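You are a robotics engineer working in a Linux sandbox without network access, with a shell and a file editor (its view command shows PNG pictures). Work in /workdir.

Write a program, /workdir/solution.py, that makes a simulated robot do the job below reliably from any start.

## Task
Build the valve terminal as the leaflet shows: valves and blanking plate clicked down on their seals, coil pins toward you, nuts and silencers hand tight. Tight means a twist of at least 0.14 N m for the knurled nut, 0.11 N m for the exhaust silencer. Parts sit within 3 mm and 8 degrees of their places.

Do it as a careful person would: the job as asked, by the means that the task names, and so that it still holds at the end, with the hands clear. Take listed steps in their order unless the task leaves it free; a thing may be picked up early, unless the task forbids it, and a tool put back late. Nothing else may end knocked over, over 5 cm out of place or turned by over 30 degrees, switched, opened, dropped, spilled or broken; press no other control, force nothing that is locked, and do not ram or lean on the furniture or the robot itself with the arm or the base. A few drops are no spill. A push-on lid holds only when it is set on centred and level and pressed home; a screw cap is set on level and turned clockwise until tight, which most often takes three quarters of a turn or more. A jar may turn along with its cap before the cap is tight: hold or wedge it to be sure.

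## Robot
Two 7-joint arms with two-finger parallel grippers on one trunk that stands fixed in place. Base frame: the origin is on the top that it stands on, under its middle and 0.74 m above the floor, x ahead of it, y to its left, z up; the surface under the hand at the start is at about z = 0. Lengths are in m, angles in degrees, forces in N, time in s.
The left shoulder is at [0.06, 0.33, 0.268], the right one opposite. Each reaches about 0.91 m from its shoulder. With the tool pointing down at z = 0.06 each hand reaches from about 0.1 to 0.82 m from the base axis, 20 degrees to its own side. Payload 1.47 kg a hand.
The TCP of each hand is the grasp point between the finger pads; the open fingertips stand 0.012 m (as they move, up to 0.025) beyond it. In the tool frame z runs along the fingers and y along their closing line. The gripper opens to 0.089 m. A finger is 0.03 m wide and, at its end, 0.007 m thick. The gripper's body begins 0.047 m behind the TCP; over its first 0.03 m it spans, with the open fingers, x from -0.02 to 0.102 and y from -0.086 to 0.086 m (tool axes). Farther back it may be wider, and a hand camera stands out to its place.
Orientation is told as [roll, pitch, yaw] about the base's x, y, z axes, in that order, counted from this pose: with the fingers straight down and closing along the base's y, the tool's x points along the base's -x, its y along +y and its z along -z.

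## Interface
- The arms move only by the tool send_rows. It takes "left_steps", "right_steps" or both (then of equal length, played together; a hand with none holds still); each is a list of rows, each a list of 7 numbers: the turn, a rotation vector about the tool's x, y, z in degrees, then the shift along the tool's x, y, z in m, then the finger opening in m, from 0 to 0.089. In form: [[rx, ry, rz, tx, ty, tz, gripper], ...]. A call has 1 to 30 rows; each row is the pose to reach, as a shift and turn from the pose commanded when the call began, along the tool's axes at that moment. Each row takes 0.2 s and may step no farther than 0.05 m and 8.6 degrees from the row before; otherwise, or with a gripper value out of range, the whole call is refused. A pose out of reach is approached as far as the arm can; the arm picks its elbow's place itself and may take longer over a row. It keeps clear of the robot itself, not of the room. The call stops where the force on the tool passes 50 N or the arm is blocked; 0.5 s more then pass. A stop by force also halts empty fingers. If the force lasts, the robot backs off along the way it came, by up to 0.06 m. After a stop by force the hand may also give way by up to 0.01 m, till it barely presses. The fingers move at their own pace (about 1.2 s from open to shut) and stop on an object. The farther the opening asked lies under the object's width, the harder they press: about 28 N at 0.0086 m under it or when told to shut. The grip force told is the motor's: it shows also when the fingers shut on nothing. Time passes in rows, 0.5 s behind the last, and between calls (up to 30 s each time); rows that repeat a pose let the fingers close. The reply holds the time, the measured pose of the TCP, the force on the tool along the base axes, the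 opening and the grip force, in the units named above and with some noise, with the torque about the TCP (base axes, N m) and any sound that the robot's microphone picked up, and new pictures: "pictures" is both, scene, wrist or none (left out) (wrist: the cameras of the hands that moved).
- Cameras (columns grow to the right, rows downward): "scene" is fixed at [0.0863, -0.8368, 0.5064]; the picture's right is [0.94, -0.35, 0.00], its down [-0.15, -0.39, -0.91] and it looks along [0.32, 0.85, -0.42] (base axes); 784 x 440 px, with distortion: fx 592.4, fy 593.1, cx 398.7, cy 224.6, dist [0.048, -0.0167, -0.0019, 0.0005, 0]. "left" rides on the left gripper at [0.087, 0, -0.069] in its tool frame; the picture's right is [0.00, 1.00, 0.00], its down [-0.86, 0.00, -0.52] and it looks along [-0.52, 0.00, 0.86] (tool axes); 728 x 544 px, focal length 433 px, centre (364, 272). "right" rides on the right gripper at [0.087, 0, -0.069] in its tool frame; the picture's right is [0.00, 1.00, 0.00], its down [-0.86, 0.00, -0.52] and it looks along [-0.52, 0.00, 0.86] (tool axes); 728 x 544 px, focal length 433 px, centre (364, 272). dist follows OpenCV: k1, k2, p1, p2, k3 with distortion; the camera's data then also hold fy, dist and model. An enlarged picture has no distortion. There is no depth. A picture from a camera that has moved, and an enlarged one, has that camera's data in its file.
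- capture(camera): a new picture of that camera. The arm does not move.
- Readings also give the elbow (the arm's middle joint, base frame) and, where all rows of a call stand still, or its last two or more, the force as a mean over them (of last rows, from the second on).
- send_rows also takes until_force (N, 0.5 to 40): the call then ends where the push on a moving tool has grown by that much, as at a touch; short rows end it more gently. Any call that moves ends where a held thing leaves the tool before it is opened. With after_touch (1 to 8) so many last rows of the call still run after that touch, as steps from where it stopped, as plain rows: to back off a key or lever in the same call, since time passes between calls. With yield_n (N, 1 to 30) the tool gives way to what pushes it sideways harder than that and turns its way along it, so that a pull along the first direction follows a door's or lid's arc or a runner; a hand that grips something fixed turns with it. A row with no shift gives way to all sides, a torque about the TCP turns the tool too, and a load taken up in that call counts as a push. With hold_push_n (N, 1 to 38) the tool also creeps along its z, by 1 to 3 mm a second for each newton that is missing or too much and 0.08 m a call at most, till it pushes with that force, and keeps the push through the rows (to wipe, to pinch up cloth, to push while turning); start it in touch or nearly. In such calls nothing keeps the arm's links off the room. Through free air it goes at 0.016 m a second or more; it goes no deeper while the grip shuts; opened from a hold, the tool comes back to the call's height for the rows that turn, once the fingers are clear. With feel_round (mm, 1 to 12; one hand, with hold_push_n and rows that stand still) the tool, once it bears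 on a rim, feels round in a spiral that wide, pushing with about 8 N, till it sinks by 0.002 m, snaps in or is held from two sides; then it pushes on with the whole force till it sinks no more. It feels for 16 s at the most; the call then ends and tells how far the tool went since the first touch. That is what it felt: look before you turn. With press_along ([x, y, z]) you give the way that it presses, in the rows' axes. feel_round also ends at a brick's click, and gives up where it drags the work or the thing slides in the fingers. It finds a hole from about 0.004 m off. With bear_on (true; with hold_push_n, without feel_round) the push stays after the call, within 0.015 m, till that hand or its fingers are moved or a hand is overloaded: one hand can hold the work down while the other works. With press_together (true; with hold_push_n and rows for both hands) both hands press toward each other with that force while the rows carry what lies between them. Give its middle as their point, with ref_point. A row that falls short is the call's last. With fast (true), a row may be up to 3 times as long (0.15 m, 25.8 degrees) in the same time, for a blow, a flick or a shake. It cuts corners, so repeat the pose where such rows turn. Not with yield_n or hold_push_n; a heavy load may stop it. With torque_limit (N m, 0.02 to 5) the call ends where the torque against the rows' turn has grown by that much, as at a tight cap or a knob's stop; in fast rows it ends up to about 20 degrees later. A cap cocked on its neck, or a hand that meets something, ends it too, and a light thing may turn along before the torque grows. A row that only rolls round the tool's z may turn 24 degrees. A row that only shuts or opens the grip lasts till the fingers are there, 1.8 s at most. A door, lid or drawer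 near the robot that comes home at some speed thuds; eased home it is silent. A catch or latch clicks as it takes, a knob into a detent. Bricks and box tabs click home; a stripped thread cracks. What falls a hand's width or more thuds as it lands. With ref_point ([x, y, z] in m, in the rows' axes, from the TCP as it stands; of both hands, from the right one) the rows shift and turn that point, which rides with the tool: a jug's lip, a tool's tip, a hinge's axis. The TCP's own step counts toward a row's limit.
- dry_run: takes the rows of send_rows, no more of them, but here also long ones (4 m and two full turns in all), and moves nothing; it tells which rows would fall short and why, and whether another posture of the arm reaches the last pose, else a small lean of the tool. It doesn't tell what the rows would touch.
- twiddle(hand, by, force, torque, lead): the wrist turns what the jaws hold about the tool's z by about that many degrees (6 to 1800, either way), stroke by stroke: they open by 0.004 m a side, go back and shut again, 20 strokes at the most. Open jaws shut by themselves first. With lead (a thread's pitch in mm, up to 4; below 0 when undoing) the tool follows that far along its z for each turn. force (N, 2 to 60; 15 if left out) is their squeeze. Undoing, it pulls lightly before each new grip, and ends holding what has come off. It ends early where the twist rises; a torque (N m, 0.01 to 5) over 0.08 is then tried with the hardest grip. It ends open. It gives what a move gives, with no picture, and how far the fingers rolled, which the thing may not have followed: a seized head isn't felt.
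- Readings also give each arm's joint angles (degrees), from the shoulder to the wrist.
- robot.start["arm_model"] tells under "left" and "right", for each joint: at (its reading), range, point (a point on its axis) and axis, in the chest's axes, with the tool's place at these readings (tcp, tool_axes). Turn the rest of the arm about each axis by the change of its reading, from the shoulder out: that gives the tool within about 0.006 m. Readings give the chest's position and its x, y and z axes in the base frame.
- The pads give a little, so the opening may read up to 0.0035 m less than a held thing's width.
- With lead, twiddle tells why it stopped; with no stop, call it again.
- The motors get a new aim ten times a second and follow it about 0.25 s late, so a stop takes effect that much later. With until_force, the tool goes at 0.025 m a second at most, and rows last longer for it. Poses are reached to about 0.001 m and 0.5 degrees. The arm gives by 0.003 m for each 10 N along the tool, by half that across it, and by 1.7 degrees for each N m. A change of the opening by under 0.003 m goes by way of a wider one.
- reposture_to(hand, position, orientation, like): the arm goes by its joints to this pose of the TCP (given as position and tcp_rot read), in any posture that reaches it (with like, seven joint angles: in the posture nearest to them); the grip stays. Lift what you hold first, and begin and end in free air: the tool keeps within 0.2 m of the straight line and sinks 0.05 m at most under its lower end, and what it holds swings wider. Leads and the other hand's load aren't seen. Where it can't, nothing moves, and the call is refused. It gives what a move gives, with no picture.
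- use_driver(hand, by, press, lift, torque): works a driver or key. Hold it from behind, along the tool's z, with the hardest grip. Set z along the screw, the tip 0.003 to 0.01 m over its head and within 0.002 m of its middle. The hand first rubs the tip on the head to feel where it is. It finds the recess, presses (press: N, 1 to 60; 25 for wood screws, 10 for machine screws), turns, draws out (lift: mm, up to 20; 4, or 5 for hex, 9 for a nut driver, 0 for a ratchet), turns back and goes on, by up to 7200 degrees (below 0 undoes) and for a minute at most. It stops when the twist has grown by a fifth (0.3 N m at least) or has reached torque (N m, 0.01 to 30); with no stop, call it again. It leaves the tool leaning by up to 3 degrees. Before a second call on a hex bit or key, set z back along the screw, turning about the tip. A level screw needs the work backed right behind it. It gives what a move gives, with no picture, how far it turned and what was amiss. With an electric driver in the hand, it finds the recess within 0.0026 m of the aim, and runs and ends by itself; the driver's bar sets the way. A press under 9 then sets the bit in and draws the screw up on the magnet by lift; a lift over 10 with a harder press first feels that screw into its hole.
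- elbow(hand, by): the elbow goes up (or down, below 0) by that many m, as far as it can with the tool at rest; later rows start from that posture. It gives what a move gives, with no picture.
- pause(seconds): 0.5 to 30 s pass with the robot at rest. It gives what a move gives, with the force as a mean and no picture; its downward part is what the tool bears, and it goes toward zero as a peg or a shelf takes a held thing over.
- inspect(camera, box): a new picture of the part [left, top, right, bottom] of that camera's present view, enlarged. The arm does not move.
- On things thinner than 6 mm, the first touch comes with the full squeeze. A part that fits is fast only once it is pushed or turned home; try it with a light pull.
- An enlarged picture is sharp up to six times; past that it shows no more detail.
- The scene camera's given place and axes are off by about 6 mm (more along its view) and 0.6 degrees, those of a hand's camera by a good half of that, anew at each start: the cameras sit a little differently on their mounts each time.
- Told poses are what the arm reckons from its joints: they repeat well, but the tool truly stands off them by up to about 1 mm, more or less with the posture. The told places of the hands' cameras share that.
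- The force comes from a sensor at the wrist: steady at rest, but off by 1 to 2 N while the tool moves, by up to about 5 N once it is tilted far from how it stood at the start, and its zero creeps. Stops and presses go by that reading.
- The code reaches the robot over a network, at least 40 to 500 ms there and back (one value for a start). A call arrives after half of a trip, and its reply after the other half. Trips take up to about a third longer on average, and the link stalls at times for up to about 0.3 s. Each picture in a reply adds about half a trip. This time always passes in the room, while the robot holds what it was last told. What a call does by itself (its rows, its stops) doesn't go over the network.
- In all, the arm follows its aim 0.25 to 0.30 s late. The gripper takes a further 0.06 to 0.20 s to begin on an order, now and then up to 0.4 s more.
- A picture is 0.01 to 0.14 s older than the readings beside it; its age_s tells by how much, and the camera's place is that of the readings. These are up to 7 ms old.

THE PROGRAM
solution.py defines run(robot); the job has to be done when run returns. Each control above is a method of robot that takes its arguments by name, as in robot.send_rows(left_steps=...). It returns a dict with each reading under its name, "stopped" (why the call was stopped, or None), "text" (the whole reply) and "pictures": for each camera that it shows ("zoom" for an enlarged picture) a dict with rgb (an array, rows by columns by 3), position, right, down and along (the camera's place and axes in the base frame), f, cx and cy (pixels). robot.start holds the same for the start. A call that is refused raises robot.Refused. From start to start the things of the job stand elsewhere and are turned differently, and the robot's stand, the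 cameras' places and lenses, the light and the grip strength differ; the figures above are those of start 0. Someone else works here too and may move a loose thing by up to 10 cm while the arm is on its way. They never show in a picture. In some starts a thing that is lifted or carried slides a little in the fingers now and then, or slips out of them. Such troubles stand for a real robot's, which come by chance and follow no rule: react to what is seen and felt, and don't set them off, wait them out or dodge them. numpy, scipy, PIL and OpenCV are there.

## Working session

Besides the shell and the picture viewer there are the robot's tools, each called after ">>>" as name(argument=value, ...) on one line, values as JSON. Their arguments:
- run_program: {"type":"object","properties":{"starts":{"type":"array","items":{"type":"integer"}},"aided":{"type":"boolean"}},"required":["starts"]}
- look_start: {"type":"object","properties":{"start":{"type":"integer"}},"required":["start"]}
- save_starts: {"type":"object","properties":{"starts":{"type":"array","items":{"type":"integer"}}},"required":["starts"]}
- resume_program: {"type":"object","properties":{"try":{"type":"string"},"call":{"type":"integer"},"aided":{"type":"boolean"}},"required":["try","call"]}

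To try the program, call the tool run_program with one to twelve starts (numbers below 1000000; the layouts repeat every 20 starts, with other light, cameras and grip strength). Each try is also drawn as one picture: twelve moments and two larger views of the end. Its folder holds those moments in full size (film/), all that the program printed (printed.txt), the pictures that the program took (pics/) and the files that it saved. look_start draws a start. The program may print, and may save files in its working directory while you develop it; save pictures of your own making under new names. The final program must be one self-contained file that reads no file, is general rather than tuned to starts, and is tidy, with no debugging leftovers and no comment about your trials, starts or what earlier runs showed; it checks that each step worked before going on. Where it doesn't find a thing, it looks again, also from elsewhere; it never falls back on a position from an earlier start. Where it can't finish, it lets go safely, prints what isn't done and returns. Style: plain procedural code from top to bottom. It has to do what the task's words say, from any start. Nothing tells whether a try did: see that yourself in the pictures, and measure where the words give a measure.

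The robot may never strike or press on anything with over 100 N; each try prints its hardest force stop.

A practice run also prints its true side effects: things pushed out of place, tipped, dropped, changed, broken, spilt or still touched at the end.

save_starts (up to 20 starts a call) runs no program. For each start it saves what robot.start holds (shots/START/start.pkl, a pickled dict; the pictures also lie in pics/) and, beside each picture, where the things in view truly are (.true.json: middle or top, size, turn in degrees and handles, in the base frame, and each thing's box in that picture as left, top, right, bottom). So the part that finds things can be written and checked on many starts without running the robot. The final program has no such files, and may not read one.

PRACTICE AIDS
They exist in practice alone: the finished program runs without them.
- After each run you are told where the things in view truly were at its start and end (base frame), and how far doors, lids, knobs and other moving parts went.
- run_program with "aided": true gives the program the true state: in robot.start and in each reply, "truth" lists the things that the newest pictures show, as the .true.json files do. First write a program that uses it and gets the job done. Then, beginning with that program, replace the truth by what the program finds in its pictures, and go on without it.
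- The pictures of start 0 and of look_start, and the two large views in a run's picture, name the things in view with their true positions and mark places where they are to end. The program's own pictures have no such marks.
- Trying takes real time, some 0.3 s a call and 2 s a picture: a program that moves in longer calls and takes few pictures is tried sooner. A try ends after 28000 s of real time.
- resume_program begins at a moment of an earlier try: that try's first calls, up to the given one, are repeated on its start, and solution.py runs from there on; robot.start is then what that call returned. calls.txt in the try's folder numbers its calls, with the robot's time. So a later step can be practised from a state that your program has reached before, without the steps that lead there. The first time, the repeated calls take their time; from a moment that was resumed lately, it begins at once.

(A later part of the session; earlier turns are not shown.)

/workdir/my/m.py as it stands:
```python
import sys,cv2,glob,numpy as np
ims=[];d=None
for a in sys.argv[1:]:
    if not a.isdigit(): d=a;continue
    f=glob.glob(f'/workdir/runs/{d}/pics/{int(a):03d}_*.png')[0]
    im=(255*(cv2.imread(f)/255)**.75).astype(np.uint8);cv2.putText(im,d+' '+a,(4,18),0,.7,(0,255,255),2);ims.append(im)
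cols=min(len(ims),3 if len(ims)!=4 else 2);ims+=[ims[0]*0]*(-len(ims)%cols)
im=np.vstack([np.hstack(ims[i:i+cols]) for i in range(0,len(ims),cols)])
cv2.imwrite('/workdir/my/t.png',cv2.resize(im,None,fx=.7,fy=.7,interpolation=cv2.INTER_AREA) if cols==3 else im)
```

View /workdir/my/t_a.png

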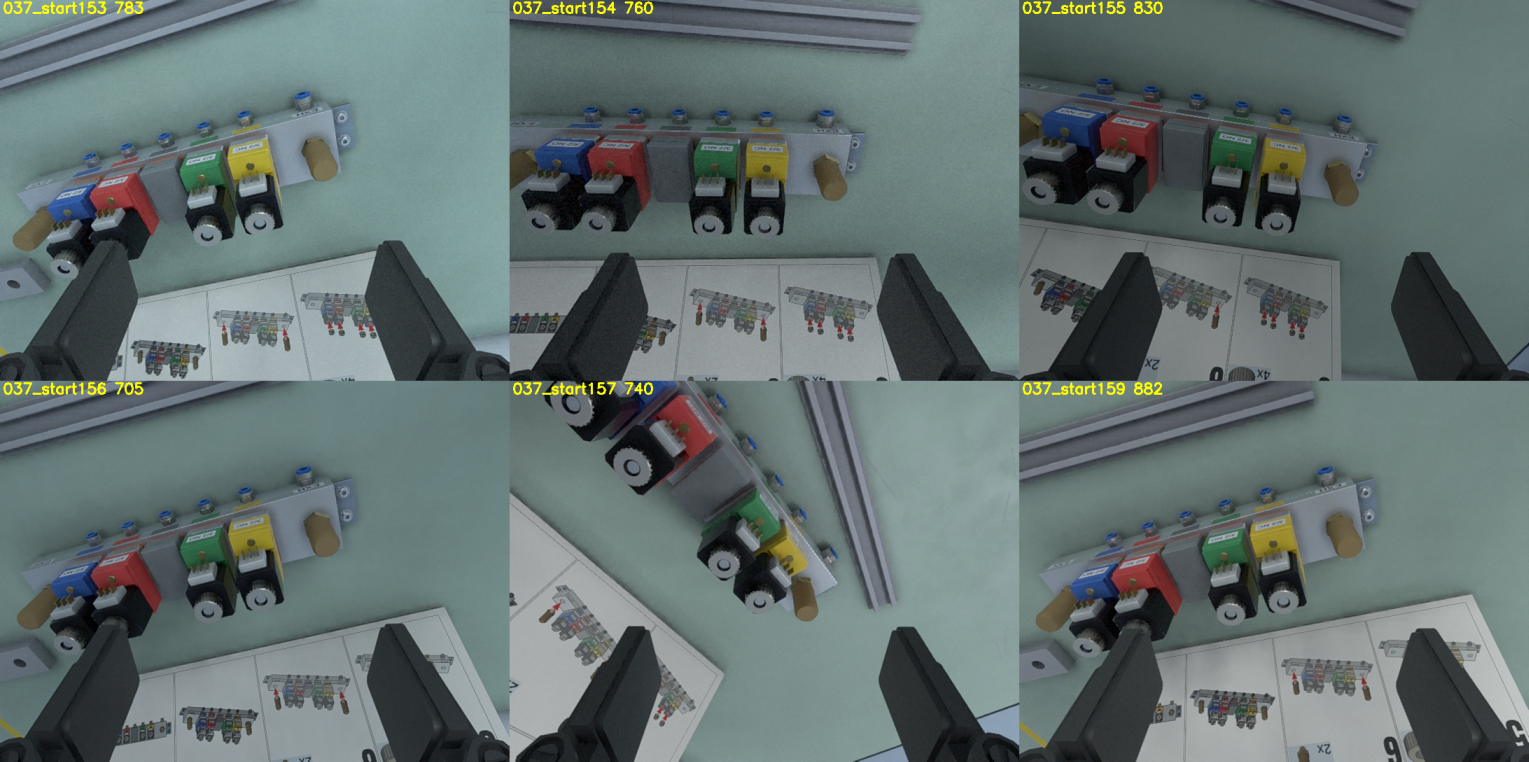

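View /workdir/my/t_b.png

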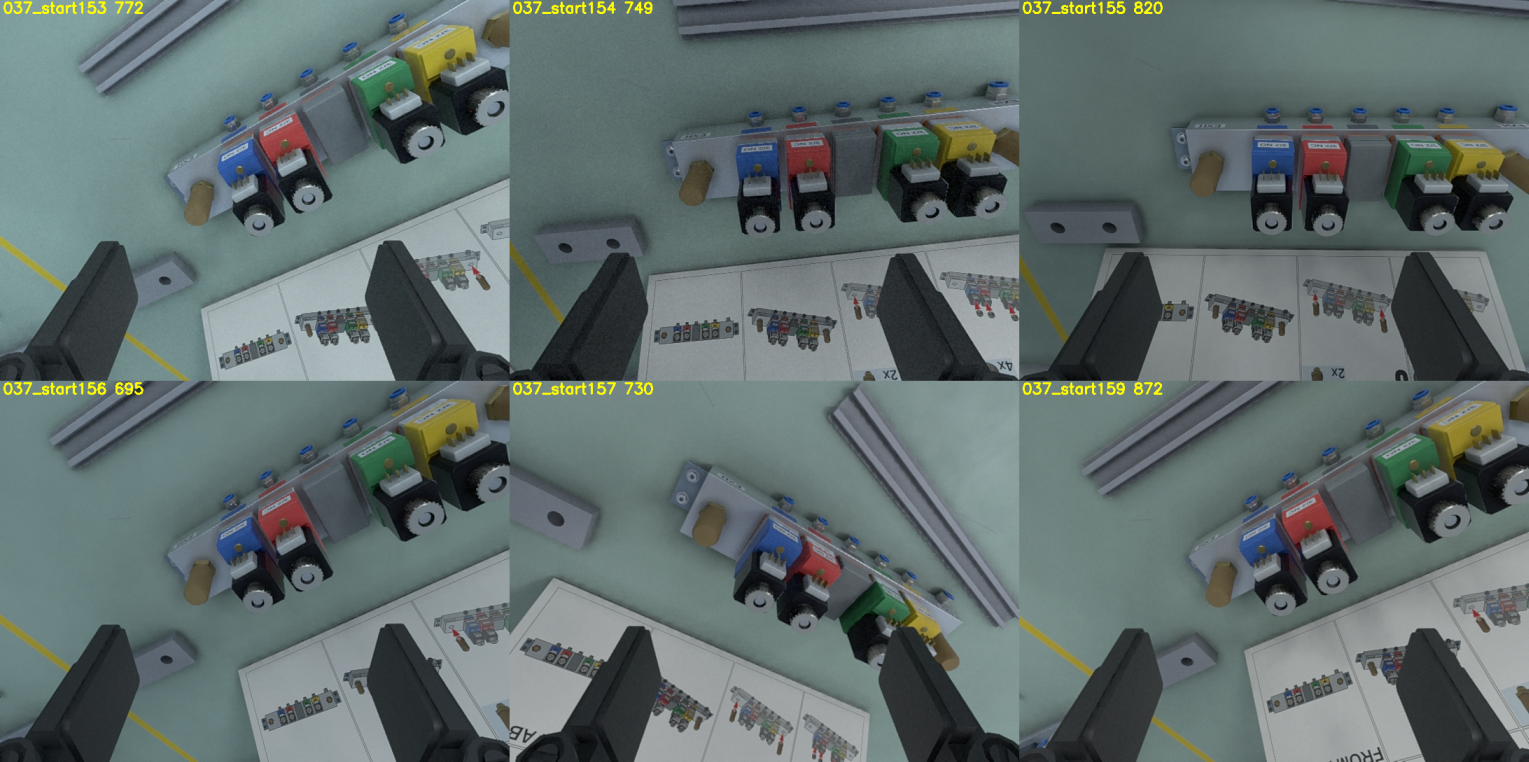

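View /workdir/my/t.png

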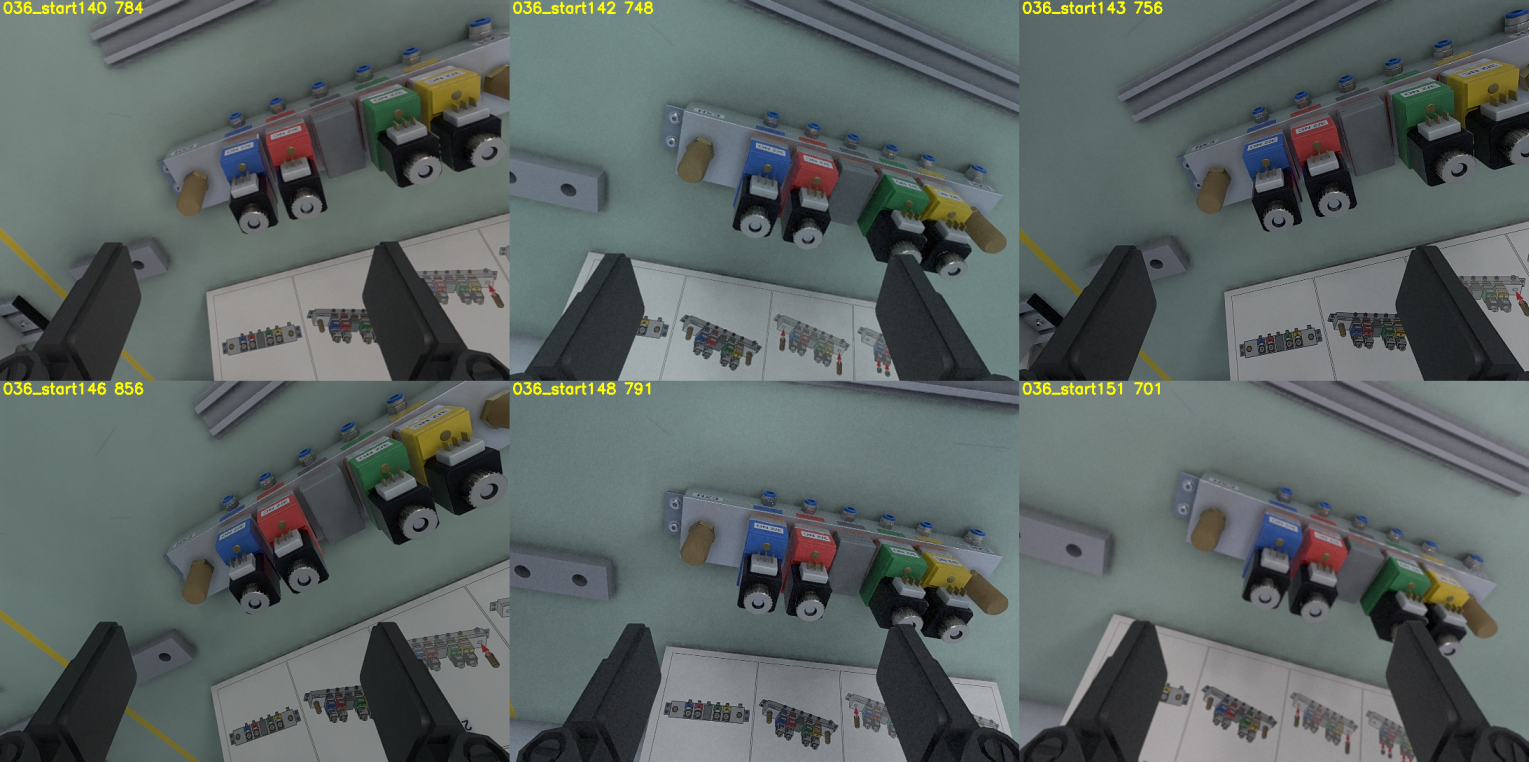

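```bash
cd /workdir && cat > my/cyc.py <<'E'
import sys,glob,re,json,numpy as np
for r in sys.argv[1:]:
    L=[l.split() for l in open(f'/workdir/runs/{r}/calls.txt') if l[0].isdigit()]
    P=sorted(glob.glob(f'/workdir/runs/{r}/pics/*.png'));P=[p for p in P if '/000_' not in p]
    cyc=[];i=0;prev=''
    for n,t,_,k in L:
        if not cyc or k=='dry_run' and 'c' in cyc[-1][2]: cyc.append([n,t,'',[]])
        cyc[-1][2]+={'send_rows':'.','capture':'c','dry_run':'','twiddle':'T','reposture_to':'R'}.get(k,'?')
        if k=='capture': cyc[-1][3].append(int(P[i].split('/')[-1].split('_')[0]));i+=1
    print(r,len(cyc)-1,'cycles')
    if len(sys.argv)<5:
        for c in cyc: print('  ',c[0],c[1],re.sub(r'\.{10,}',lambda m:'[%d]'%len(m.group()),c[2]),c[3][:9])
E
python3 my/cyc.py $(ls runs | grep -E '^03[67]'); python3 my/cyc.py 037_start153 037_start159
```

```text
036_start140 25 cycles
036_start142 23 cycles
036_start143 23 cycles
036_start146 27 cycles
036_start148 26 cycles
036_start151 21 cycles
037_start153 24 cycles
037_start154 25 cycles
037_start155 27 cycles
037_start156 21 cycles
037_start157 22 cycles
037_start159 25 cycles
037_start153 24 cycles
   1 1.4 ...R.c.c.c.c.c.c.c..c.c.c.c.c.c [7, 10, 12, 15, 17, 20, 22, 26, 28]
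   32 66.5 .c..c...c.c....c [42, 46, 51, 53, 59]
   49 88.8 .c..c...c.c.c.c.c....c [62, 66, 71, 73, 75, 77, 79, 85]
   72 114.2 .c..c...c.c....c. [89, 92, 97, 99, 105]
   90 140.7 .c..c...c.c....c [110, 114, 118, 121, 126]
   107 166.0 .c..c...c.c.c....c.c.c.c [130, 133, 138, 140, 142, 148, 150, 152, 155]
   132 199.4 .c..c...c.c....c [158, 162, 166, 168, 174]
   149 224.8 .c..c...c.c.c.c.c.....c [177, 181, 185, 187, 189, 191, 193, 200]
   173 254.3 .c..c...c.c.... [203, 207, 211, 213]
   189 278.3 .c..c...c.c.c.c.c.....c.R [221, 224, 229, 231, 233, 235, 237, 244]
   215 319.0 .c..c...c.c.....c [250, 253, 257, 259, 266]
   233 349.8 .c..c...c.c.c.c.....c.c.c.c.R [269, 272, 277, 279, 281, 283, 290, 292, 294]
   263 397.7 .c..c...c.c.c.c....c [301, 305, 309, 311, 313, 315, 321]
   284 428.1 .c..c...c.c.c.c.c......c. [324, 327, 331, 333, 335, 337, 339, 347]
   310 468.4 .c..c...c.c......R [352, 355, 359, 361]
   329 511.4 .c..c...c.c.c....c. [372, 375, 379, 382, 384, 389]
   349 545.2 .c..c...c.c....c.c.c.c [393, 396, 401, 403, 408, 410, 412, 414]
   372 579.6 .c..c...c.c[36]T...c [417, 421, 425, 427, 471]
   425 706.5 .c..c...c.c[39]T...c.R [474, 477, 481, 483, 530]
   483 844.8 .c..c...c.c.c[36]T...c [535, 539, 543, 545, 547, 590]
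   538 970.4 .c..c.........c.c.c.c..c.c [593, 596, 607, 609, 611, 613, 616, 618]
   565 1025.0 .c..c...c.c.... [621, 624, 628, 630]
   581 1049.7 .c..c...c.c[36]T...c [638, 641, 645, 647, 690]
   634 1177.7 .c..c...c.c[19]T...c [693, 696, 700, 702, 727]
   670 1263.8 .c..c...c.c.c.c.c[19]T...c.c.c.c.c.c.c. [730, 733, 737, 739, 741, 743, 745, 770, 772]
037_start159 25 cycles
   1 1.5 ...R.c.c.c.c.c.c.c..c.c.c.c.c.c [7, 10, 12, 15, 17, 20, 22, 26, 29]
   32 72.3 ..c..c...c.c....c [44, 48, 53, 55, 62]
   50 99.1 .c..c...c.c....c [65, 69, 74, 76, 82]
   67 124.8 .c..c...c.c....c [86, 89, 94, 96, 102]
   84 150.3 .c..c...c.c....c. [105, 109, 114, 116, 122]
   102 180.6 .c..c...c.c.c....c.c.c.c.c.c.c.c.c.c [127, 130, 135, 137, 139, 145, 147, 149, 152]
   139 251.1 .c..c...c.c....c [169, 173, 177, 179, 185]
   156 281.8 .c..c...c.c.c.c.c.....c [188, 192, 196, 198, 200, 202, 204, 211]
   180 318.4 .c..c...c.c.... [214, 218, 222, 224]
   196 347.6 .c..c...c.c.....c [232, 235, 240, 242, 248]
   214 380.5 .c..c...c.c.c.c.c.....c [252, 255, 259, 261, 263, 266, 268, 274]
   238 422.0 .c..c...c.c.....c.c.c.c.c.c.c.c.c.c.R [277, 281, 285, 287, 294, 296, 298, 300, 302]
   276 499.6 ..c..c...c.c.c.c.c....c [320, 323, 327, 329, 331, 333, 335, 341]
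   300 540.1 .c..c...c.c.c......c.c.c.c. [344, 347, 351, 353, 355, 363, 365, 367, 369]
   328 592.0 .c.c..c.......c.......c.........c.....R....c. [374, 376, 379, 387, 396, 407, 418]
   374 705.1 .c..c...c.c...... [423, 426, 430, 432]
   392 747.2 .c..c....c.....c.c.c.c.c.c [442, 445, 450, 456, 458, 461, 463, 465, 467]
   419 797.5 .c..c...c.c....c. [470, 473, 477, 479, 485]
   437 833.2 .c..c...c.c.c.c.c......c.c.c.c.c.c.c.c.c.c [489, 492, 496, 498, 500, 502, 504, 512, 514]
   480 912.5 .c..c...c.c[36]T...c [534, 537, 541, 543, 586]
   533 1050.5 .c..c...c.c.c.c.c[36]T...c. [589, 592, 596, 598, 600, 603, 605, 648]
   593 1201.0 .c..c...c.c.... [652, 655, 659, 661]
   609 1233.0 .c..c...c.c.c[36]T...c. [668, 671, 675, 677, 680, 722]
   665 1384.5 .c..c...c.c.c.c.c[36]T...c [726, 730, 734, 736, 738, 740, 742, 784]
   724 1531.6 .c..c...c.c.c.c.c[22]T...c. [787, 790, 795, 797, 799, 801, 803, 831]
   770 1656.6 ..c..c...c.c[19]T...c.c.c.c.c.c.c. [836, 839, 843, 845, 870, 872, 874, 876, 878]
```

```bash
cd /workdir && python3 my/m.py 037_start153 593 596 607 621 624 628 630 638 641 && cp my/t.png my/t_a.png; sed -n 536,556p runs/037_start153/calls.txt | awk '{printf "%s:%s:%s ", $1,$2,$4}'; python3 my/m.py 037_start159 347 351 355 363 374 423 426 432 442; python3 my/cyc.py 037_start154 037_start155 037_start157 | cut -c1-130;  python3 my/cyc.py 036_start143 036_start146 036_start148 | cut -c1-130
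```

```text
536:969.1:send_rows 537:969.1:capture 538:970.4:dry_run 539:973.9:send_rows 540:974.0:capture 541:977.9:send_rows 542:979.5:send_rows 543:979.6:capture 544:981.3:send_rows 545:982.9:send_rows 546:985.7:send_rows 547:987.3:send_rows 548:988.5:send_rows 549:989.7:send_rows 550:994.6:send_rows 551:995.4:send_rows 552:999.6:send_rows 553:999.7:capture 554:1002.6:send_rows 555:1002.7:capture 556:1005.6:send_rows 037_start154 25 cycles
   1 1.7 ...R.c.c.c.c.c.c.c..c.c.c.c.c.c. [8, 10, 13, 15, 18, 20, 23, 27, 30]
   33 76.8 .c..c...c.c....c. [45, 49, 54, 56, 62]
   51 110.2 .c..c...c.c.c....c.R [68, 72, 76, 79, 81, 87]
   72 146.4 .c..c...c.c....c [93, 97, 102, 104, 110]
   89 173.9 .c..c...c.c....c [113, 116, 121, 123, 129]
   106 197.8 .c..c...c.c.... [132, 136, 140, 142]
   122 224.2 .c..c...c.c....c.c.c.c [150, 154, 158, 160, 166, 168, 170, 172]
   145 259.8 .c..c...c.c.... [176, 179, 184, 186]
   161 286.8 .c..c...c.c.c.c.c....c [193, 197, 201, 203, 205, 207, 209, 215]
   184 318.5 .c..c...c.c.... [218, 221, 226, 228]
   200 345.9 .c..c...c.c.....c.R [236, 239, 243, 245, 252]
   220 389.1 .c..c...c.c.....c [258, 261, 265, 267, 274]
   238 418.8 .c..c...c.c.....c [277, 280, 285, 287, 293]
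   256 450.8 .c..c...c.c.....c.c.c.c [296, 299, 304, 306, 312, 314, 316, 319]
   280 489.7 .c..c...c.c....c [322, 325, 329, 331, 337]
   297 519.3 .c..c...c.c....c [340, 343, 347, 349, 355]
   314 545.4 .c..c...c.c....c. [358, 361, 365, 367, 373]
   332 580.4 .c..c...c.c.c.c.c......c.c.c.c..R [377, 380, 384, 386, 388, 391, 393, 400, 402]
   366 635.0 .c..c...c.c[36]T...c. [413, 416, 420, 422, 466]
   420 768.6 .c..c...c.c..... [470, 473, 478, 480]
   437 802.9 .c..c...c.c[36]T...c [488, 491, 495, 497, 541]
   490 933.6 .c..c...c.c.c[36]T...c [544, 547, 551, 553, 555, 598]
   545 1064.2 .c..c...c.c[36]T...c [601, 604, 608, 610, 653]
   598 1194.8 .c..c...c.c.... [656, 659, 664, 666]
   614 1221.6 .c..c....c.c.c[18]T...c.R [673, 676, 681, 683, 685, 709]
   654 1315.5 .c..c...c.c[18]T...c.c.c.c.c.c.c.R [714, 717, 721, 723, 747, 749, 751, 753, 755]
037_start155 27 cycles
   1 1.4 ...R.c.c.c.c.c.c.c..c.c.c.c.c.c [8, 10, 12, 15, 17, 20, 22, 26, 28]
   32 64.8 .c..c...c.c.c....c [43, 47, 52, 54, 57, 63]
   51 88.6 .c..c...c.c....c.R [66, 70, 75, 77, 83]
   70 119.4 ..c..c...c.c.c....c [91, 95, 99, 102, 104, 110]
   90 148.4 .c..c...c.c.... [113, 117, 121, 124]
   106 174.1 .c..c...c.c....c [132, 135, 140, 142, 148]
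   123 198.4 .c..c...c.c....c.c.c.c [151, 155, 159, 161, 167, 169, 171, 174]
   146 233.5 .c..c...c.c.c....c [177, 180, 185, 187, 189, 195]
   165 260.9 .c..c...c.c.c.c.c.....c. [198, 201, 206, 208, 210, 212, 214, 221]
   190 299.1 .c..c...c.c...... [226, 229, 233, 235]
   208 334.1 .c..c...c.c...... [246, 249, 253, 255]
   226 368.8 .c..c...c.c.c.c.c.....c. [265, 269, 273, 275, 277, 279, 281, 288]
   251 407.2 .c..c...c.c.....c [292, 295, 300, 302, 308]
   269 436.4 .c..c...c.c.c.c.c....c.c.c.c [311, 315, 319, 321, 323, 325, 327, 332, 335]
   298 475.3 .c..c...c.c.c.c......c. [342, 345, 349, 351, 354, 356, 363]
   322 517.7 .c..c...c.c.c.... [368, 371, 375, 377, 379]
   340 552.3 .c..c...c.c.c.c....c. [387, 390, 394, 396, 398, 400, 405]
   362 584.7 .c..c...c.c..... [410, 413, 417, 419]
   379 616.7 .c..c...c.c.c.c.c....c.R [428, 431, 435, 437, 439, 441, 443, 448]
   404 654.5 .c..c...c.c.c....c.c.c.c [454, 457, 461, 463, 465, 470, 472, 475, 477]
   429 690.6 .c..c...c.c[36]T....T...c [480, 483, 487, 489, 539]
   487 850.9 .c..c...c.c.c[36]T...c [542, 545, 549, 551, 553, 596]
   542 982.3 .c..c...c.c[36]T...c. [599, 603, 607, 609, 652]
   596 1114.1 .c..c...c.c.... [656, 659, 663, 665]
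   612 1140.5 .c..c...c.c.c[36]T...c [672, 675, 679, 681, 683, 726]
   667 1267.9 .c..c...c.c.c[19]T...c [729, 732, 736, 738, 740, 766]
   705 1371.7 .c..c...c.c.... [769, 772, 776, 778]
   721 1397.8 .c..c...c.c[18]T...c.c.c.c.c.c.c. [785, 788, 792, 794, 818, 820, 822, 824, 826]
037_start157 22 cycles
   1 1.5 ...R.c.c.c.c.c.c.c..c.c.c.c..c.c. [7, 10, 12, 14, 17, 19, 22, 26, 28]
   34 72.8 .c..c...c.c.c.c....c [44, 48, 53, 55, 57, 59, 65]
   55 97.7 .c..c...c.c.c.c....c [69, 73, 77, 80, 82, 84, 90]
   76 123.3 .c..c...c.c....c [93, 97, 102, 104, 110]
   93 144.8 .c......c.c.c.c.c.c [113, 121, 124, 126, 128, 131, 133]
   113 189.1 .c..c...c.c....c [137, 140, 145, 147, 153]
   130 210.9 .c..c...c.c.c.c.c....c.c.c.c [156, 159, 164, 166, 168, 170, 172, 178, 180]
   159 246.1 .c..c...c.c....c [188, 191, 195, 198, 203]
   176 270.7 .c..c...c.c....c [206, 210, 214, 216, 222]
   193 294.8 .c..c...c.c.c.c.c.....c [225, 228, 233, 235, 237, 239, 241, 247]
   217 327.6 .c..c...c.c.... [251, 254, 258, 260]
   233 353.6 .c..c...c.c....c [268, 271, 276, 278, 283]
   250 379.1 ..c..c...c.c.c.....c.c.c.c [287, 291, 295, 297, 299, 305, 308, 310, 312]
   277 419.4 .c..c...c.c.c.c.c....c [315, 318, 323, 325, 327, 329, 331, 336]
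   300 451.7 .c..c...c.c....c [339, 343, 347, 349, 354]
   317 475.2 .c..c...c.c.c.c.c....c. [357, 361, 365, 367, 369, 371, 373, 378]
   341 508.9 .c..c...c.c....c..c.c.c [383, 386, 390, 392, 397, 401, 403, 405]
   365 551.4 .c..c...c.c.c.c[36]T...c [408, 411, 415, 417, 419, 421, 466]
   422 677.1 .c..c...c.c[36]T...c [469, 472, 476, 478, 522]
   475 799.5 .c..c...c.c[36]T...c [525, 528, 532, 534, 577]
   528 922.4 .c..c...c.c.c[36]T...c [580, 584, 588, 590, 592, 635]
   583 1047.1 .c..c...c.c[18]T...c [638, 641, 645, 647, 671]
   618 1127.3 .c..c...c.c.c.c.c.....c.c.c.c.c[18]T...c.c.c.c.c.c.c. [674, 677, 681, 683, 685, 687, 689, 696, 698]
036_start143 23 cycles
   1 1.5 ...R.c.c.c.c.c.c.c.R.c.c.c.c.c.c. [8, 10, 12, 15, 17, 20, 22, 28, 30]
   34 71.9 .c..c...c.c....c [47, 51, 56, 58, 64]
   51 99.4 .c..c...c.c....c [68, 72, 77, 79, 85]
   68 123.5 .c..c...c.c....c [88, 92, 97, 99, 105]
   85 146.0 .c..c...c.c.c.c....c [108, 112, 117, 119, 121, 123, 129]
   106 172.3 .c..c...c.c.c....c.c.c.c. [132, 136, 140, 143, 145, 150, 153, 155, 157]
   132 211.6 .c..c...c.c.c.c....c [162, 165, 170, 172, 174, 176, 182]
   153 240.8 .c..c...c.c.c.c.c.....c.c.c.c.c.c.c [185, 189, 193, 195, 197, 199, 202, 208, 210]
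   189 294.1 .c..c...c.c.....c [225, 228, 233, 235, 241]
   207 323.6 .c..c...c.c.....c.R [244, 248, 252, 254, 261]
   227 362.6 .c..c...c.c.... [267, 270, 274, 276]
   243 392.8 .c..c...c.c.....c.c.c.c [284, 287, 291, 294, 300, 302, 304, 306]
   267 432.6 .c..c......c.c.c.c.c.c [310, 313, 320, 322, 325, 327, 329, 331]
   290 474.9 .c..c...c.c....c.R [334, 338, 342, 344, 349]
   309 510.3 .c..c...c.c.c.c.c....c.R [355, 358, 362, 364, 366, 368, 370, 376]
   334 554.8 .c..c...c.c....c [381, 384, 389, 391, 396]
   351 586.2 .c..c...c.c.c....c.c.c.c.. [399, 402, 407, 409, 411, 416, 418, 420, 422]
   378 632.6 .c..c...c.c[36]T...c [428, 431, 435, 437, 481]
   431 762.2 .c..c...c.c[36]T...c [484, 487, 491, 493, 537]
   484 892.0 .c......c.c.c.c.c.c [540, 547, 549, 551, 553, 555, 557]
   504 928.2 .c..c...c.c[36]T...c [560, 564, 568, 570, 613]
   557 1056.8 .c..c...c.c[36]T...c. [616, 619, 623, 625, 668]
   611 1192.7 .c..c....c.c.c.c.c[18]T...c [672, 675, 680, 683, 685, 687, 689, 713]
   653 1283.6 .c..c...c.c.c.c[19]T...c.c.c.c.c.c.c.R [716, 719, 723, 725, 727, 729, 754, 756, 758]
036_start146 27 cycles
   1 1.5 ...R.c.c.c.c.c.c.c..c.c.c.c.c.c [8, 10, 12, 15, 17, 20, 22, 26, 28]
   32 64.9 .c..c...c.c.c....c [43, 47, 52, 54, 57, 63]
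   51 88.6 .c..c...c.c.c.c.c....c. [66, 70, 75, 77, 79, 81, 83, 89]
   75 119.7 .c..c...c.c.c.c.c....c [94, 98, 103, 105, 107, 109, 111, 117]
   98 148.7 .c..c...c.c.c....c [120, 124, 128, 131, 133, 138]
   117 172.8 .c..c...c.c....c.c.c.c.R [142, 145, 150, 152, 158, 160, 162, 165]
   142 213.0 .c..c...c.c.c.c.c....c [171, 174, 179, 181, 183, 185, 187, 193]
   165 243.5 .c..c...c.c.c.c.c.....c [196, 199, 204, 206, 208, 210, 212, 219]
   189 274.8 .c..c...c.c.... [222, 225, 230, 232]
   205 299.7 .c..c...c.c.....c [239, 243, 247, 249, 256]
   223 329.9 .c..c.......c.c.c.c.c.c [259, 262, 271, 273, 275, 278, 280, 282]
   247 399.8 .c..c...c.c.... [286, 289, 293, 295]
   263 427.4 .c..c...c.c.c.c.....c [303, 306, 310, 312, 314, 317, 323]
   285 459.9 .c..c...c.c.c.c.c.....c.c.c.c. [326, 329, 334, 336, 338, 340, 342, 348, 350]
   316 506.6 .c..c...c.c.c....c.R [359, 362, 367, 369, 371, 376]
   337 549.9 .c[10]c.c.c.c.c.c [382, 393, 396, 398, 400, 402, 404]
   361 602.2 .c..c...c.c.c....c [407, 410, 415, 417, 419, 424]
   380 628.2 .c..c...c.c....c.R [427, 430, 434, 436, 442]
   399 665.0 .c..c...c.c....c.c.c.c [447, 450, 454, 456, 462, 464, 466, 468]
   422 700.6 .c..c...c.c[36]T...c [471, 474, 478, 480, 524]
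   475 834.7 .c..c...c.c[36]T...c [527, 530, 534, 536, 580]
   528 966.9 .c..c...c.c.c.c.c[36]T...c [583, 586, 590, 592, 594, 596, 598, 641]
   587 1099.4 .c..c...c.c.c.c[36]T...c. [644, 648, 652, 654, 656, 658, 700]
   645 1230.2 .c..c......c..c.c.c...c.c.R [705, 708, 715, 718, 720, 722, 726, 728]
   673 1280.3 ..c[10]c.c.c.c.c.c [734, 746, 748, 750, 752, 754, 756]
   698 1335.4 ..c..c...c.c.....R [761, 764, 768, 771]
   718 1380.0 .c..c....c.c[18]T...c..R [780, 783, 788, 790, 814]
   757 1472.9 .c..c....c.c[18]T...c.c.c.c.c.c.c. [820, 823, 828, 830, 854, 856, 858, 860, 862]
036_start148 26 cycles
   1 1.4 ....c.c.c.c.c.c.c..c.c.c.c.c.c [6, 9, 11, 13, 16, 18, 21, 25, 28]
   31 61.3 .c......c.c.c.c.c.c [41, 50, 53, 55, 58, 60, 63]
   51 107.8 .c..c...c.c....c [67, 71, 76, 78, 84]
   68 130.0 .c..c...c.c.c.c.c....c [87, 91, 96, 98, 100, 102, 104, 110]
   91 155.9 .c..c...c.c....c [113, 117, 121, 124, 129]
   108 177.9 .c..c...c.c.c.c.c....c [132, 136, 141, 143, 145, 147, 149, 155]
   131 203.3 .c..c...c.c.c.c.c....c.c.c.c. [158, 161, 166, 168, 170, 172, 174, 180, 182]
   161 242.9 .c..c....c.c....c [191, 195, 200, 202, 208]
   179 269.7 .c..c...c.c.... [211, 214, 219, 221]
   195 295.1 .c..c...c.c.....c [229, 232, 236, 239, 245]
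   213 320.0 .c..c...c.c.c.c.c....c [248, 252, 256, 258, 260, 262, 264, 270]
   236 349.6 .c..c...c.c.c.....c [273, 276, 281, 283, 285, 291]
   256 379.7 .c..c...c.c.....c.c.c.c. [294, 298, 302, 304, 310, 313, 315, 317]
   281 421.3 .c..c...c.c....c [321, 324, 329, 331, 336]
   298 450.5 .c..c...c.c....c [339, 343, 347, 349, 354]
   315 474.6 .c..c...c.c....c [357, 361, 365, 367, 372]
   332 502.6 .c..c...c.c.c.c....c.c.c.c [375, 379, 383, 385, 387, 389, 394, 396, 398]
   359 540.3 .c..c...c.c.c.c.c[36]T...c [404, 407, 411, 413, 415, 417, 419, 464]
   418 675.1 .c..c...c.c.c[36]T...c. [467, 470, 474, 476, 478, 522]
   474 808.7 .c......c.c.c.c.c.c [526, 533, 535, 538, 540, 542, 544]
   494 846.0 .c..c...c.c.... [547, 550, 554, 556]
   510 872.2 .c..c...c.c[36]T...c. [564, 567, 571, 573, 616]
   564 1012.5 .c..c...c.c.... [620, 623, 628, 630]
   580 1039.1 .c..c...c.c.c.c.c[36]T...c [637, 640, 644, 646, 648, 650, 652, 695]
   639 1174.1 .c..c...c.c[18]T...c. [698, 701, 705, 707, 731]
   675 1264.2 .c..c...c.c.... [736, 739, 743, 745]
   691 1293.2 .c..c...c.c.c.c[18]T...c.c.c.c.c.c.c.. [752, 755, 759, 761, 763, 765, 789, 791, 793]
```

View /workdir/my/t_a.png

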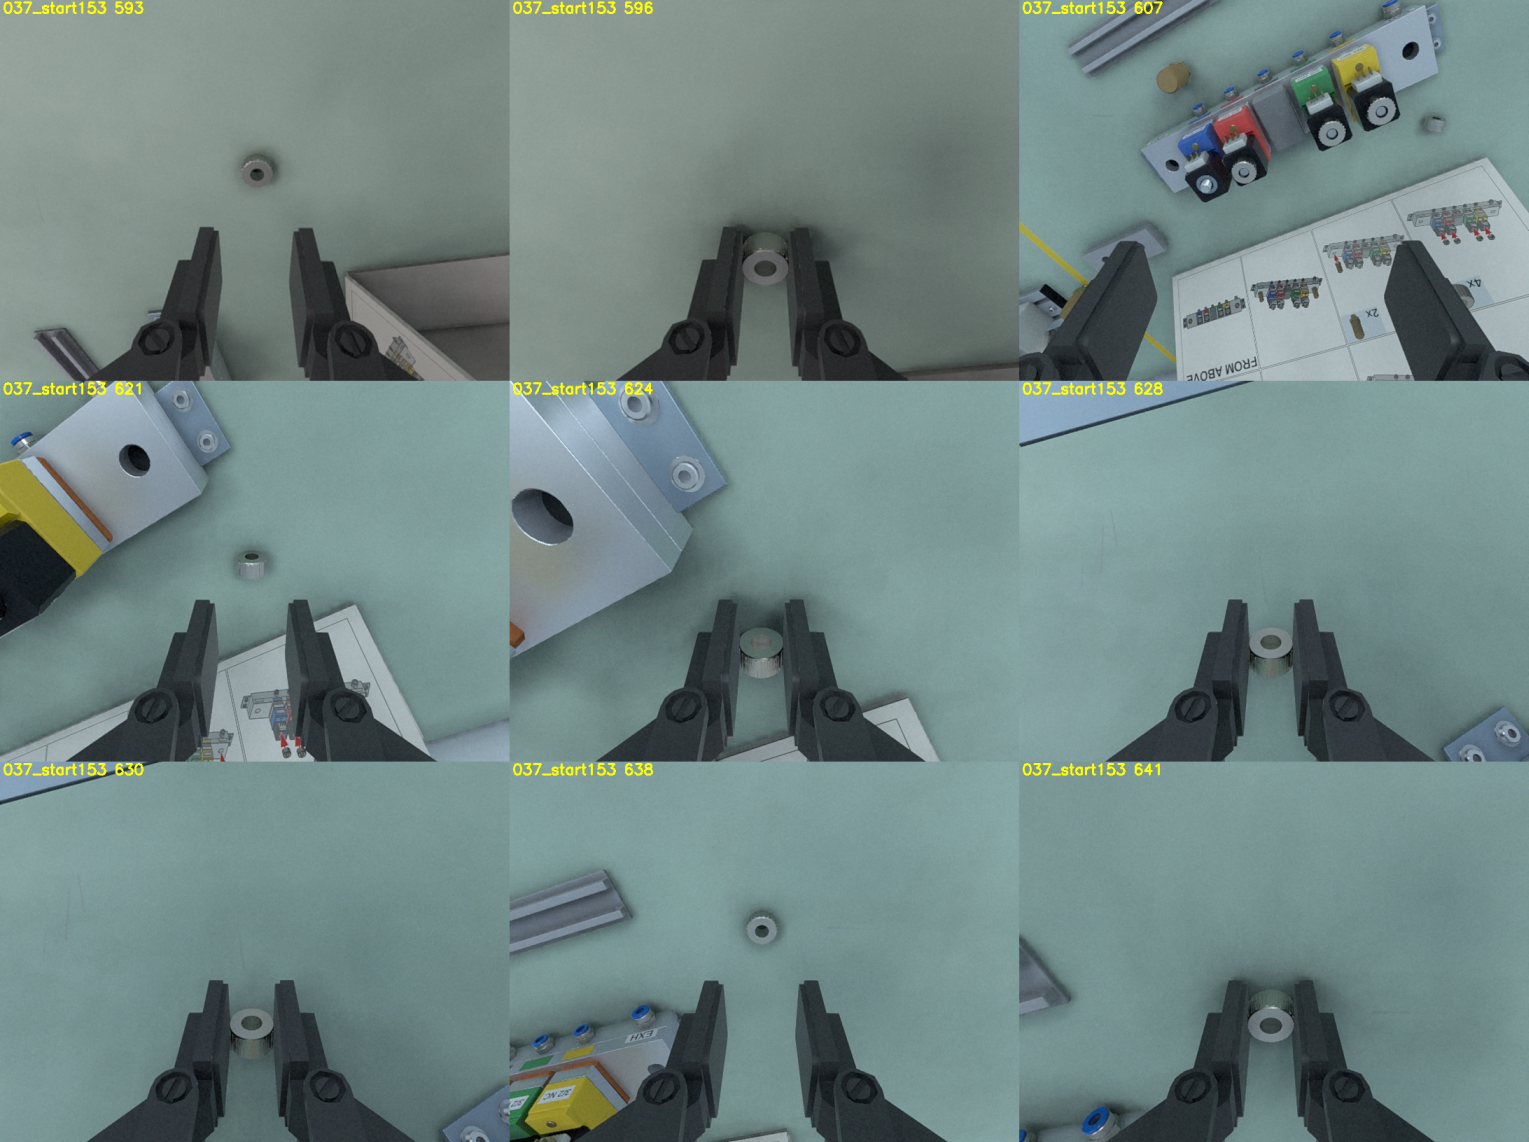

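View /workdir/my/t.png

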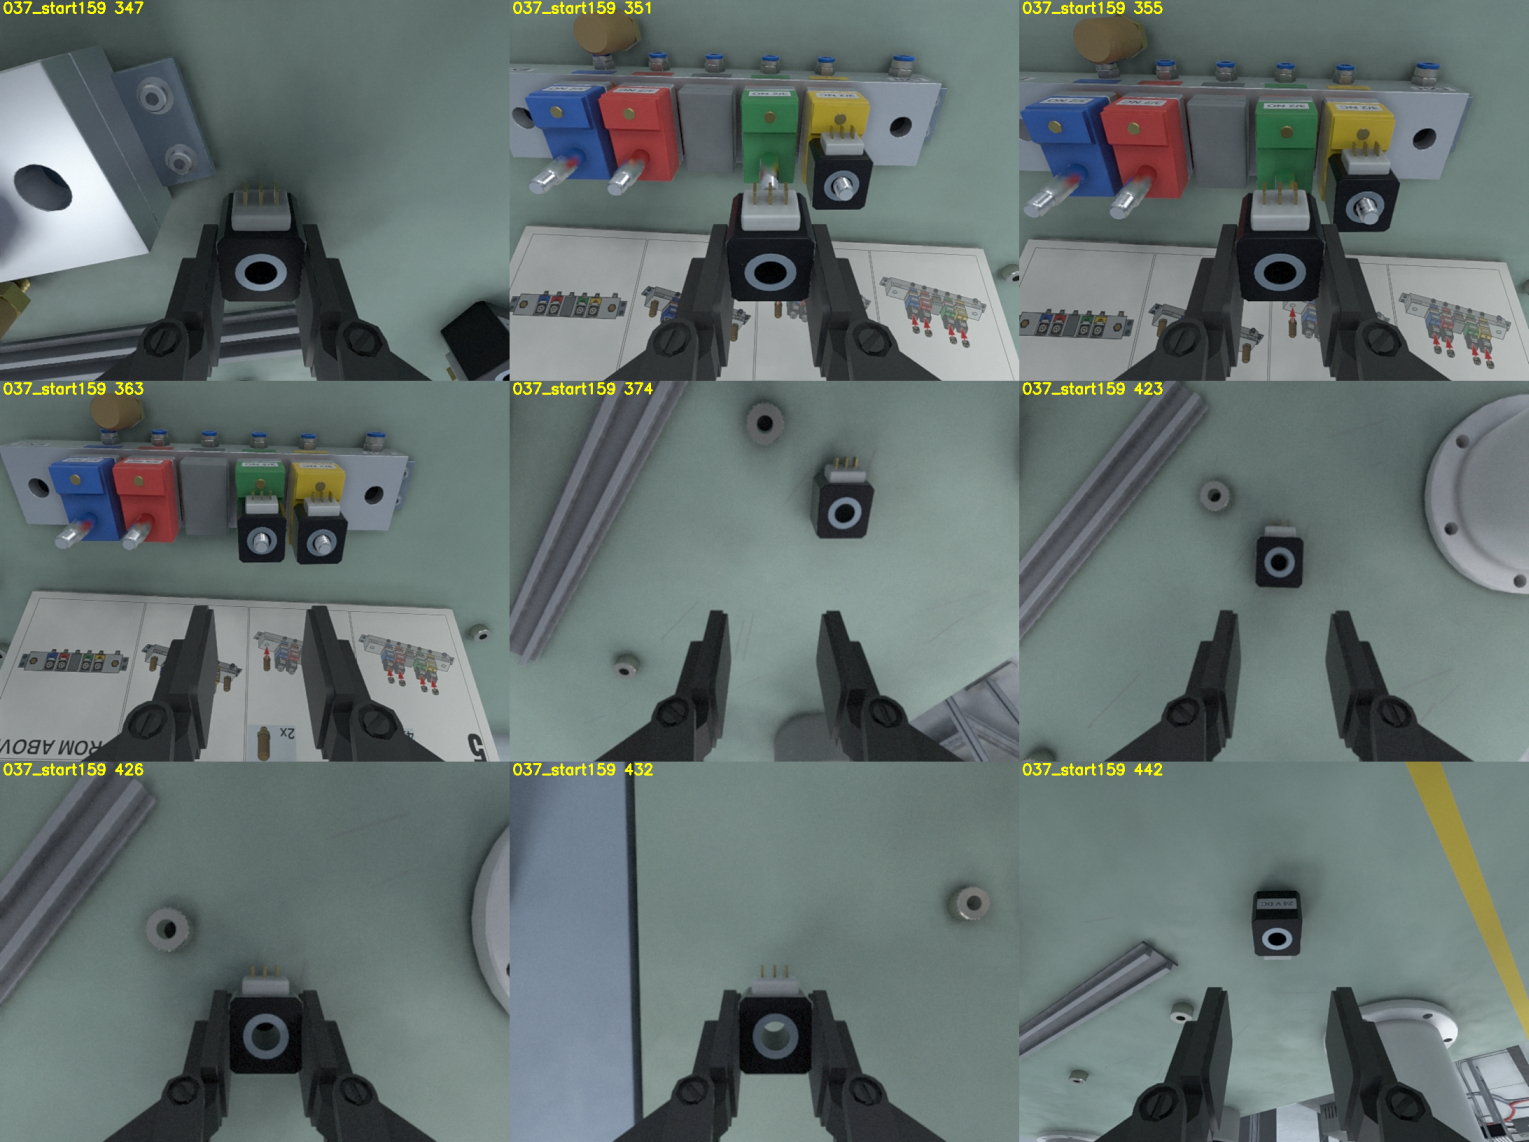

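```bash
cd /workdir && python3 my/cyc.py 036_start140 036_start142 | cut -c1-110; python3 my/cyc.py 036_start151 037_start156 | cut -c1-70;  python3 my/m.py 036_start143 313 320 334 036_start146 262 271 286 708 715 734 && cp my/t.png my/t_a.png; python3 my/m.py 036_start143 540 547 560 036_start146 382 393 407 734 746 761; cp my/t.png my/t_b.png;  python3 my/m.py 036_start148 41 50 67 526 533 547 037_start157 113 121 137
```

```text
036_start140 25 cycles
   1 1.7 ...R.c.c.c.c.c.c.c..c.c.c.c..c.c [8, 10, 12, 15, 18, 20, 23, 27, 30]
   33 73.6 .c..c...c.c....c. [45, 49, 54, 56, 63]
   51 107.0 .c..c...c.c....c [69, 73, 78, 80, 86]
   68 136.4 .c..c...c.c.c.c.c....c.. [89, 93, 98, 100, 102, 104, 106, 112]
   93 175.3 ..c..c...c.c....c [119, 123, 127, 130, 135]
   111 206.8 .c..c...c.c....c.c.c.c [139, 142, 147, 149, 154, 157, 159, 161]
   134 245.2 .c..c...c.c....c [165, 168, 173, 175, 180]
   151 275.6 .c..c...c.c.c.c.c.....c [184, 187, 192, 194, 196, 198, 200, 207]
   175 315.4 .c..c...c.c.... [210, 213, 218, 220]
   191 344.9 .c..c...c.c.....c [228, 231, 235, 237, 244]
   209 380.2 .c..c...c.c.c.c.c.....c [247, 251, 255, 257, 259, 261, 263, 270]
   233 418.8 .c..c...c.c.... [273, 276, 281, 283]
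   249 448.3 .c..c...c.c.c.....c.c.c.c. [290, 293, 298, 300, 302, 308, 311, 313, 315]
   276 500.4 .c..c...c.c.c.c....c..R [319, 322, 327, 329, 331, 333, 338]
   300 546.6 .c..c....c.c....c [345, 348, 353, 355, 361]
   318 577.6 .c..c...c.c.c.c.c....c [364, 367, 371, 373, 375, 377, 380, 385]
   341 615.5 .c..c...c.c.... [388, 391, 396, 398]
   357 650.2 .c..c...c.c....c.c.c.c [405, 408, 412, 414, 420, 422, 424, 426]
   380 689.6 .c..c...c.c[36]T...c [429, 432, 436, 439, 482]
   433 831.1 .c..c...c.c.c[36]T...c. [486, 489, 493, 495, 497, 540]
   489 972.5 .c..c...c.c.... [545, 548, 552, 554]
   505 1008.3 ..c..c...c.c.... [564, 568, 572, 574]
   524 1047.0 .c..c...c.c[36]T...c. [581, 584, 588, 590, 633]
   578 1194.9 .c..c...c.c[36]T....T...c.. [638, 641, 645, 647, 695]
   638 1369.4 .c..c....c.c[18]T...c [700, 703, 708, 710, 734]
   674 1462.6 .c..c...c.c.c.c.c[18]T....T...c.c.c.c.c.c.c. [737, 740, 744, 747, 749, 751, 753, 782, 784]
036_start142 23 cycles
   1 1.4 ...R.c.c.c.c.c.c.c..c.c.c.c.c.c.R [7, 10, 12, 14, 17, 19, 22, 26, 29]
   34 74.9 .c..c...c.c.c....c [46, 50, 55, 57, 59, 65]
   53 101.9 .c..c...c.c.c.c.c....c [69, 73, 78, 80, 82, 84, 86, 92]
   76 128.5 .c..c...c.c....c [95, 99, 104, 106, 112]
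   93 151.5 .c..c...c.c....c [115, 119, 123, 125, 131]
   110 174.9 .c..c...c.c.c....c.c.c.c [134, 138, 142, 145, 147, 152, 155, 157, 159]
   135 209.6 .c..c...c.c....c.. [162, 166, 171, 173, 178]
   154 240.2 .c..c...c.c.c.c.c.....c.R [184, 188, 192, 194, 196, 198, 200, 207]
   180 284.7 .c..c...c.c.... [213, 216, 221, 223]
   196 310.8 .c..c...c.c.c.c.c.....c [230, 234, 238, 240, 242, 244, 246, 253]
   220 343.3 .c..c...c.c.....c. [256, 259, 264, 266, 272]
   239 377.9 .c..c...c.c.c.c.....c.c.c.c [277, 280, 285, 287, 289, 291, 297, 299, 302]
   267 421.4 .c..c...c.c.c.c....c.R [307, 310, 314, 316, 319, 321, 326]
   290 458.8 .c..c...c.c....c. [332, 335, 339, 341, 347]
   308 497.1 .c..c...c.c...... [353, 356, 361, 363]
   328 537.6 .c..c...c.c....c [372, 376, 380, 382, 387]
   345 568.8 .c..c...c.c....c.c.c.c.R [390, 394, 398, 400, 405, 407, 409, 411]
   370 611.1 .c..c...c.c[36]T...c [417, 420, 424, 426, 470]
   423 740.8 .c..c...c.c.c.c.c[36]T...c [473, 476, 481, 483, 485, 487, 489, 532]
   482 870.9 .c..c...c.c.c.c.c[36]T...c [535, 538, 543, 545, 547, 549, 551, 594]
   541 1000.8 .c..c...c.c.... [597, 600, 604, 606]
   557 1027.7 .c..c...c.c.c[36]T...c [613, 617, 621, 623, 625, 668]
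   612 1154.8 .c..c...c.c.c.c.c[18]T...c [671, 674, 678, 680, 682, 684, 686, 710]
   653 1241.0 .c..c...c.c[18]T...c.c.c.c.c.c.c.. [713, 716, 720, 722, 746, 748, 750, 752, 754]
036_start151 21 cycles
   1 1.6 ...R.c.c.c.c.c.c.c.c..c.c.c.c.c..c. [8, 10, 13, 15, 18, 20, 2
   36 86.3 .c..c...c.c.c.c....c [48, 53, 58, 60, 62, 65, 71]
   57 120.8 .c..c...c.c.c....c [74, 78, 83, 85, 88, 94]
   76 150.9 .c..c...c.c....c [97, 101, 106, 108, 114]
   93 178.6 .c..c...c.c.c....c [117, 121, 125, 128, 130, 136]
   112 208.1 .c..c...c.c.c.c....c.c.c.c [139, 142, 147, 149, 151, 153,
   139 251.4 .c..c...c.c.c....c [169, 172, 177, 179, 181, 187]
   158 285.5 ..c..c....c.c.... [197, 200, 206, 208]
   181 324.6 .c..c...c.c.....c [215, 219, 223, 225, 232]
   199 357.5 .c..c...c.c.c.c.c.....c. [235, 238, 243, 245, 247, 249, 2
   224 401.2 .c..c...c.c.c.c.....c. [262, 266, 270, 272, 274, 276, 283
   247 447.2 .c..c...c.c....c.c.c.c [287, 290, 295, 297, 302, 304, 307
   270 489.5 .c..c...c.c....c [312, 315, 319, 322, 327]
   287 525.8 .c..c...c.c....c [330, 333, 338, 340, 345]
   304 556.8 .c..c...c.c....c. [348, 352, 356, 358, 363]
   322 595.1 .c..c....c.c....c.c.c.c. [368, 371, 376, 378, 383, 385, 3
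   347 646.3 .c..c...c.c.c.c[36]T...c [394, 397, 402, 404, 406, 408, 4
   404 803.0 .c..c...c.c[36]T...c [455, 458, 462, 464, 508]
   457 952.2 .c..c...c.c[36]T...c [511, 514, 518, 520, 564]
   510 1100.7 .c..c...c.c[36]T...c [567, 570, 574, 576, 619]
   563 1245.7 .c..c...c.c.c.c.c[19]T...c [622, 625, 629, 631, 633, 635
   605 1357.3 .c..c...c.c[18]T...c.c.c.c.c.c.c. [666, 669, 673, 675, 6
037_start156 21 cycles
   1 1.5 ...R.c.c.c.c.c.c.c..c.c.c.c.c.c [7, 10, 12, 15, 17, 20, 22, 2
   32 67.5 .c..c...c.c....c [43, 47, 52, 54, 61]
   49 92.6 .c..c...c.c.c.c....c [64, 68, 73, 75, 78, 80, 86]
   70 120.2 .c..c...c.c....c [89, 93, 98, 100, 106]
   87 145.1 .c..c...c.c.c.c....c. [109, 113, 118, 120, 122, 124, 130]
   109 177.3 ..c..c...c.c....c.c.c.c [136, 140, 144, 147, 152, 154, 15
   133 217.3 .c..c...c.c....c [162, 166, 170, 172, 178]
   150 246.1 .c..c...c.c.c.....c [181, 185, 189, 191, 193, 200]
   170 277.3 .c..c...c.c.....c. [203, 207, 211, 213, 220]
   189 313.1 ..c..c...c.c....c. [226, 229, 233, 236, 241]
   208 349.4 .c..c...c.c.c.c.....c.c.c.c [245, 249, 253, 255, 257, 259
   236 395.9 .c..c...c.c.c.c.c....c [275, 279, 283, 285, 287, 289, 291
   259 431.2 .c..c...c.c.c....c.R [300, 303, 307, 310, 312, 317]
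   280 466.6 .c......c.c.c.c.c.c [322, 330, 332, 334, 336, 339, 341]
   300 508.8 .c..c...c.c....c [344, 347, 351, 353, 359]
   317 539.6 .c..c...c.c.c....c.c.c.c [362, 365, 369, 371, 373, 379, 3
   342 578.8 .c..c...c.c[36]T...c [388, 391, 396, 398, 442]
   395 719.4 .c..c...c.c[36]T...c [445, 448, 453, 455, 498]
   448 855.7 .c..c...c.c[36]T...c. [502, 505, 509, 511, 554]
   502 999.9 .c..c...c.c[36]T...c. [559, 562, 566, 568, 611]
   556 1140.0 .c..c...c.c[16]T.......T...c [615, 618, 622, 624, 655]
   597 1249.2 .c..c...c.c.c[18]T...c.c.c.c.c.c.c. [658, 661, 665, 667,
```

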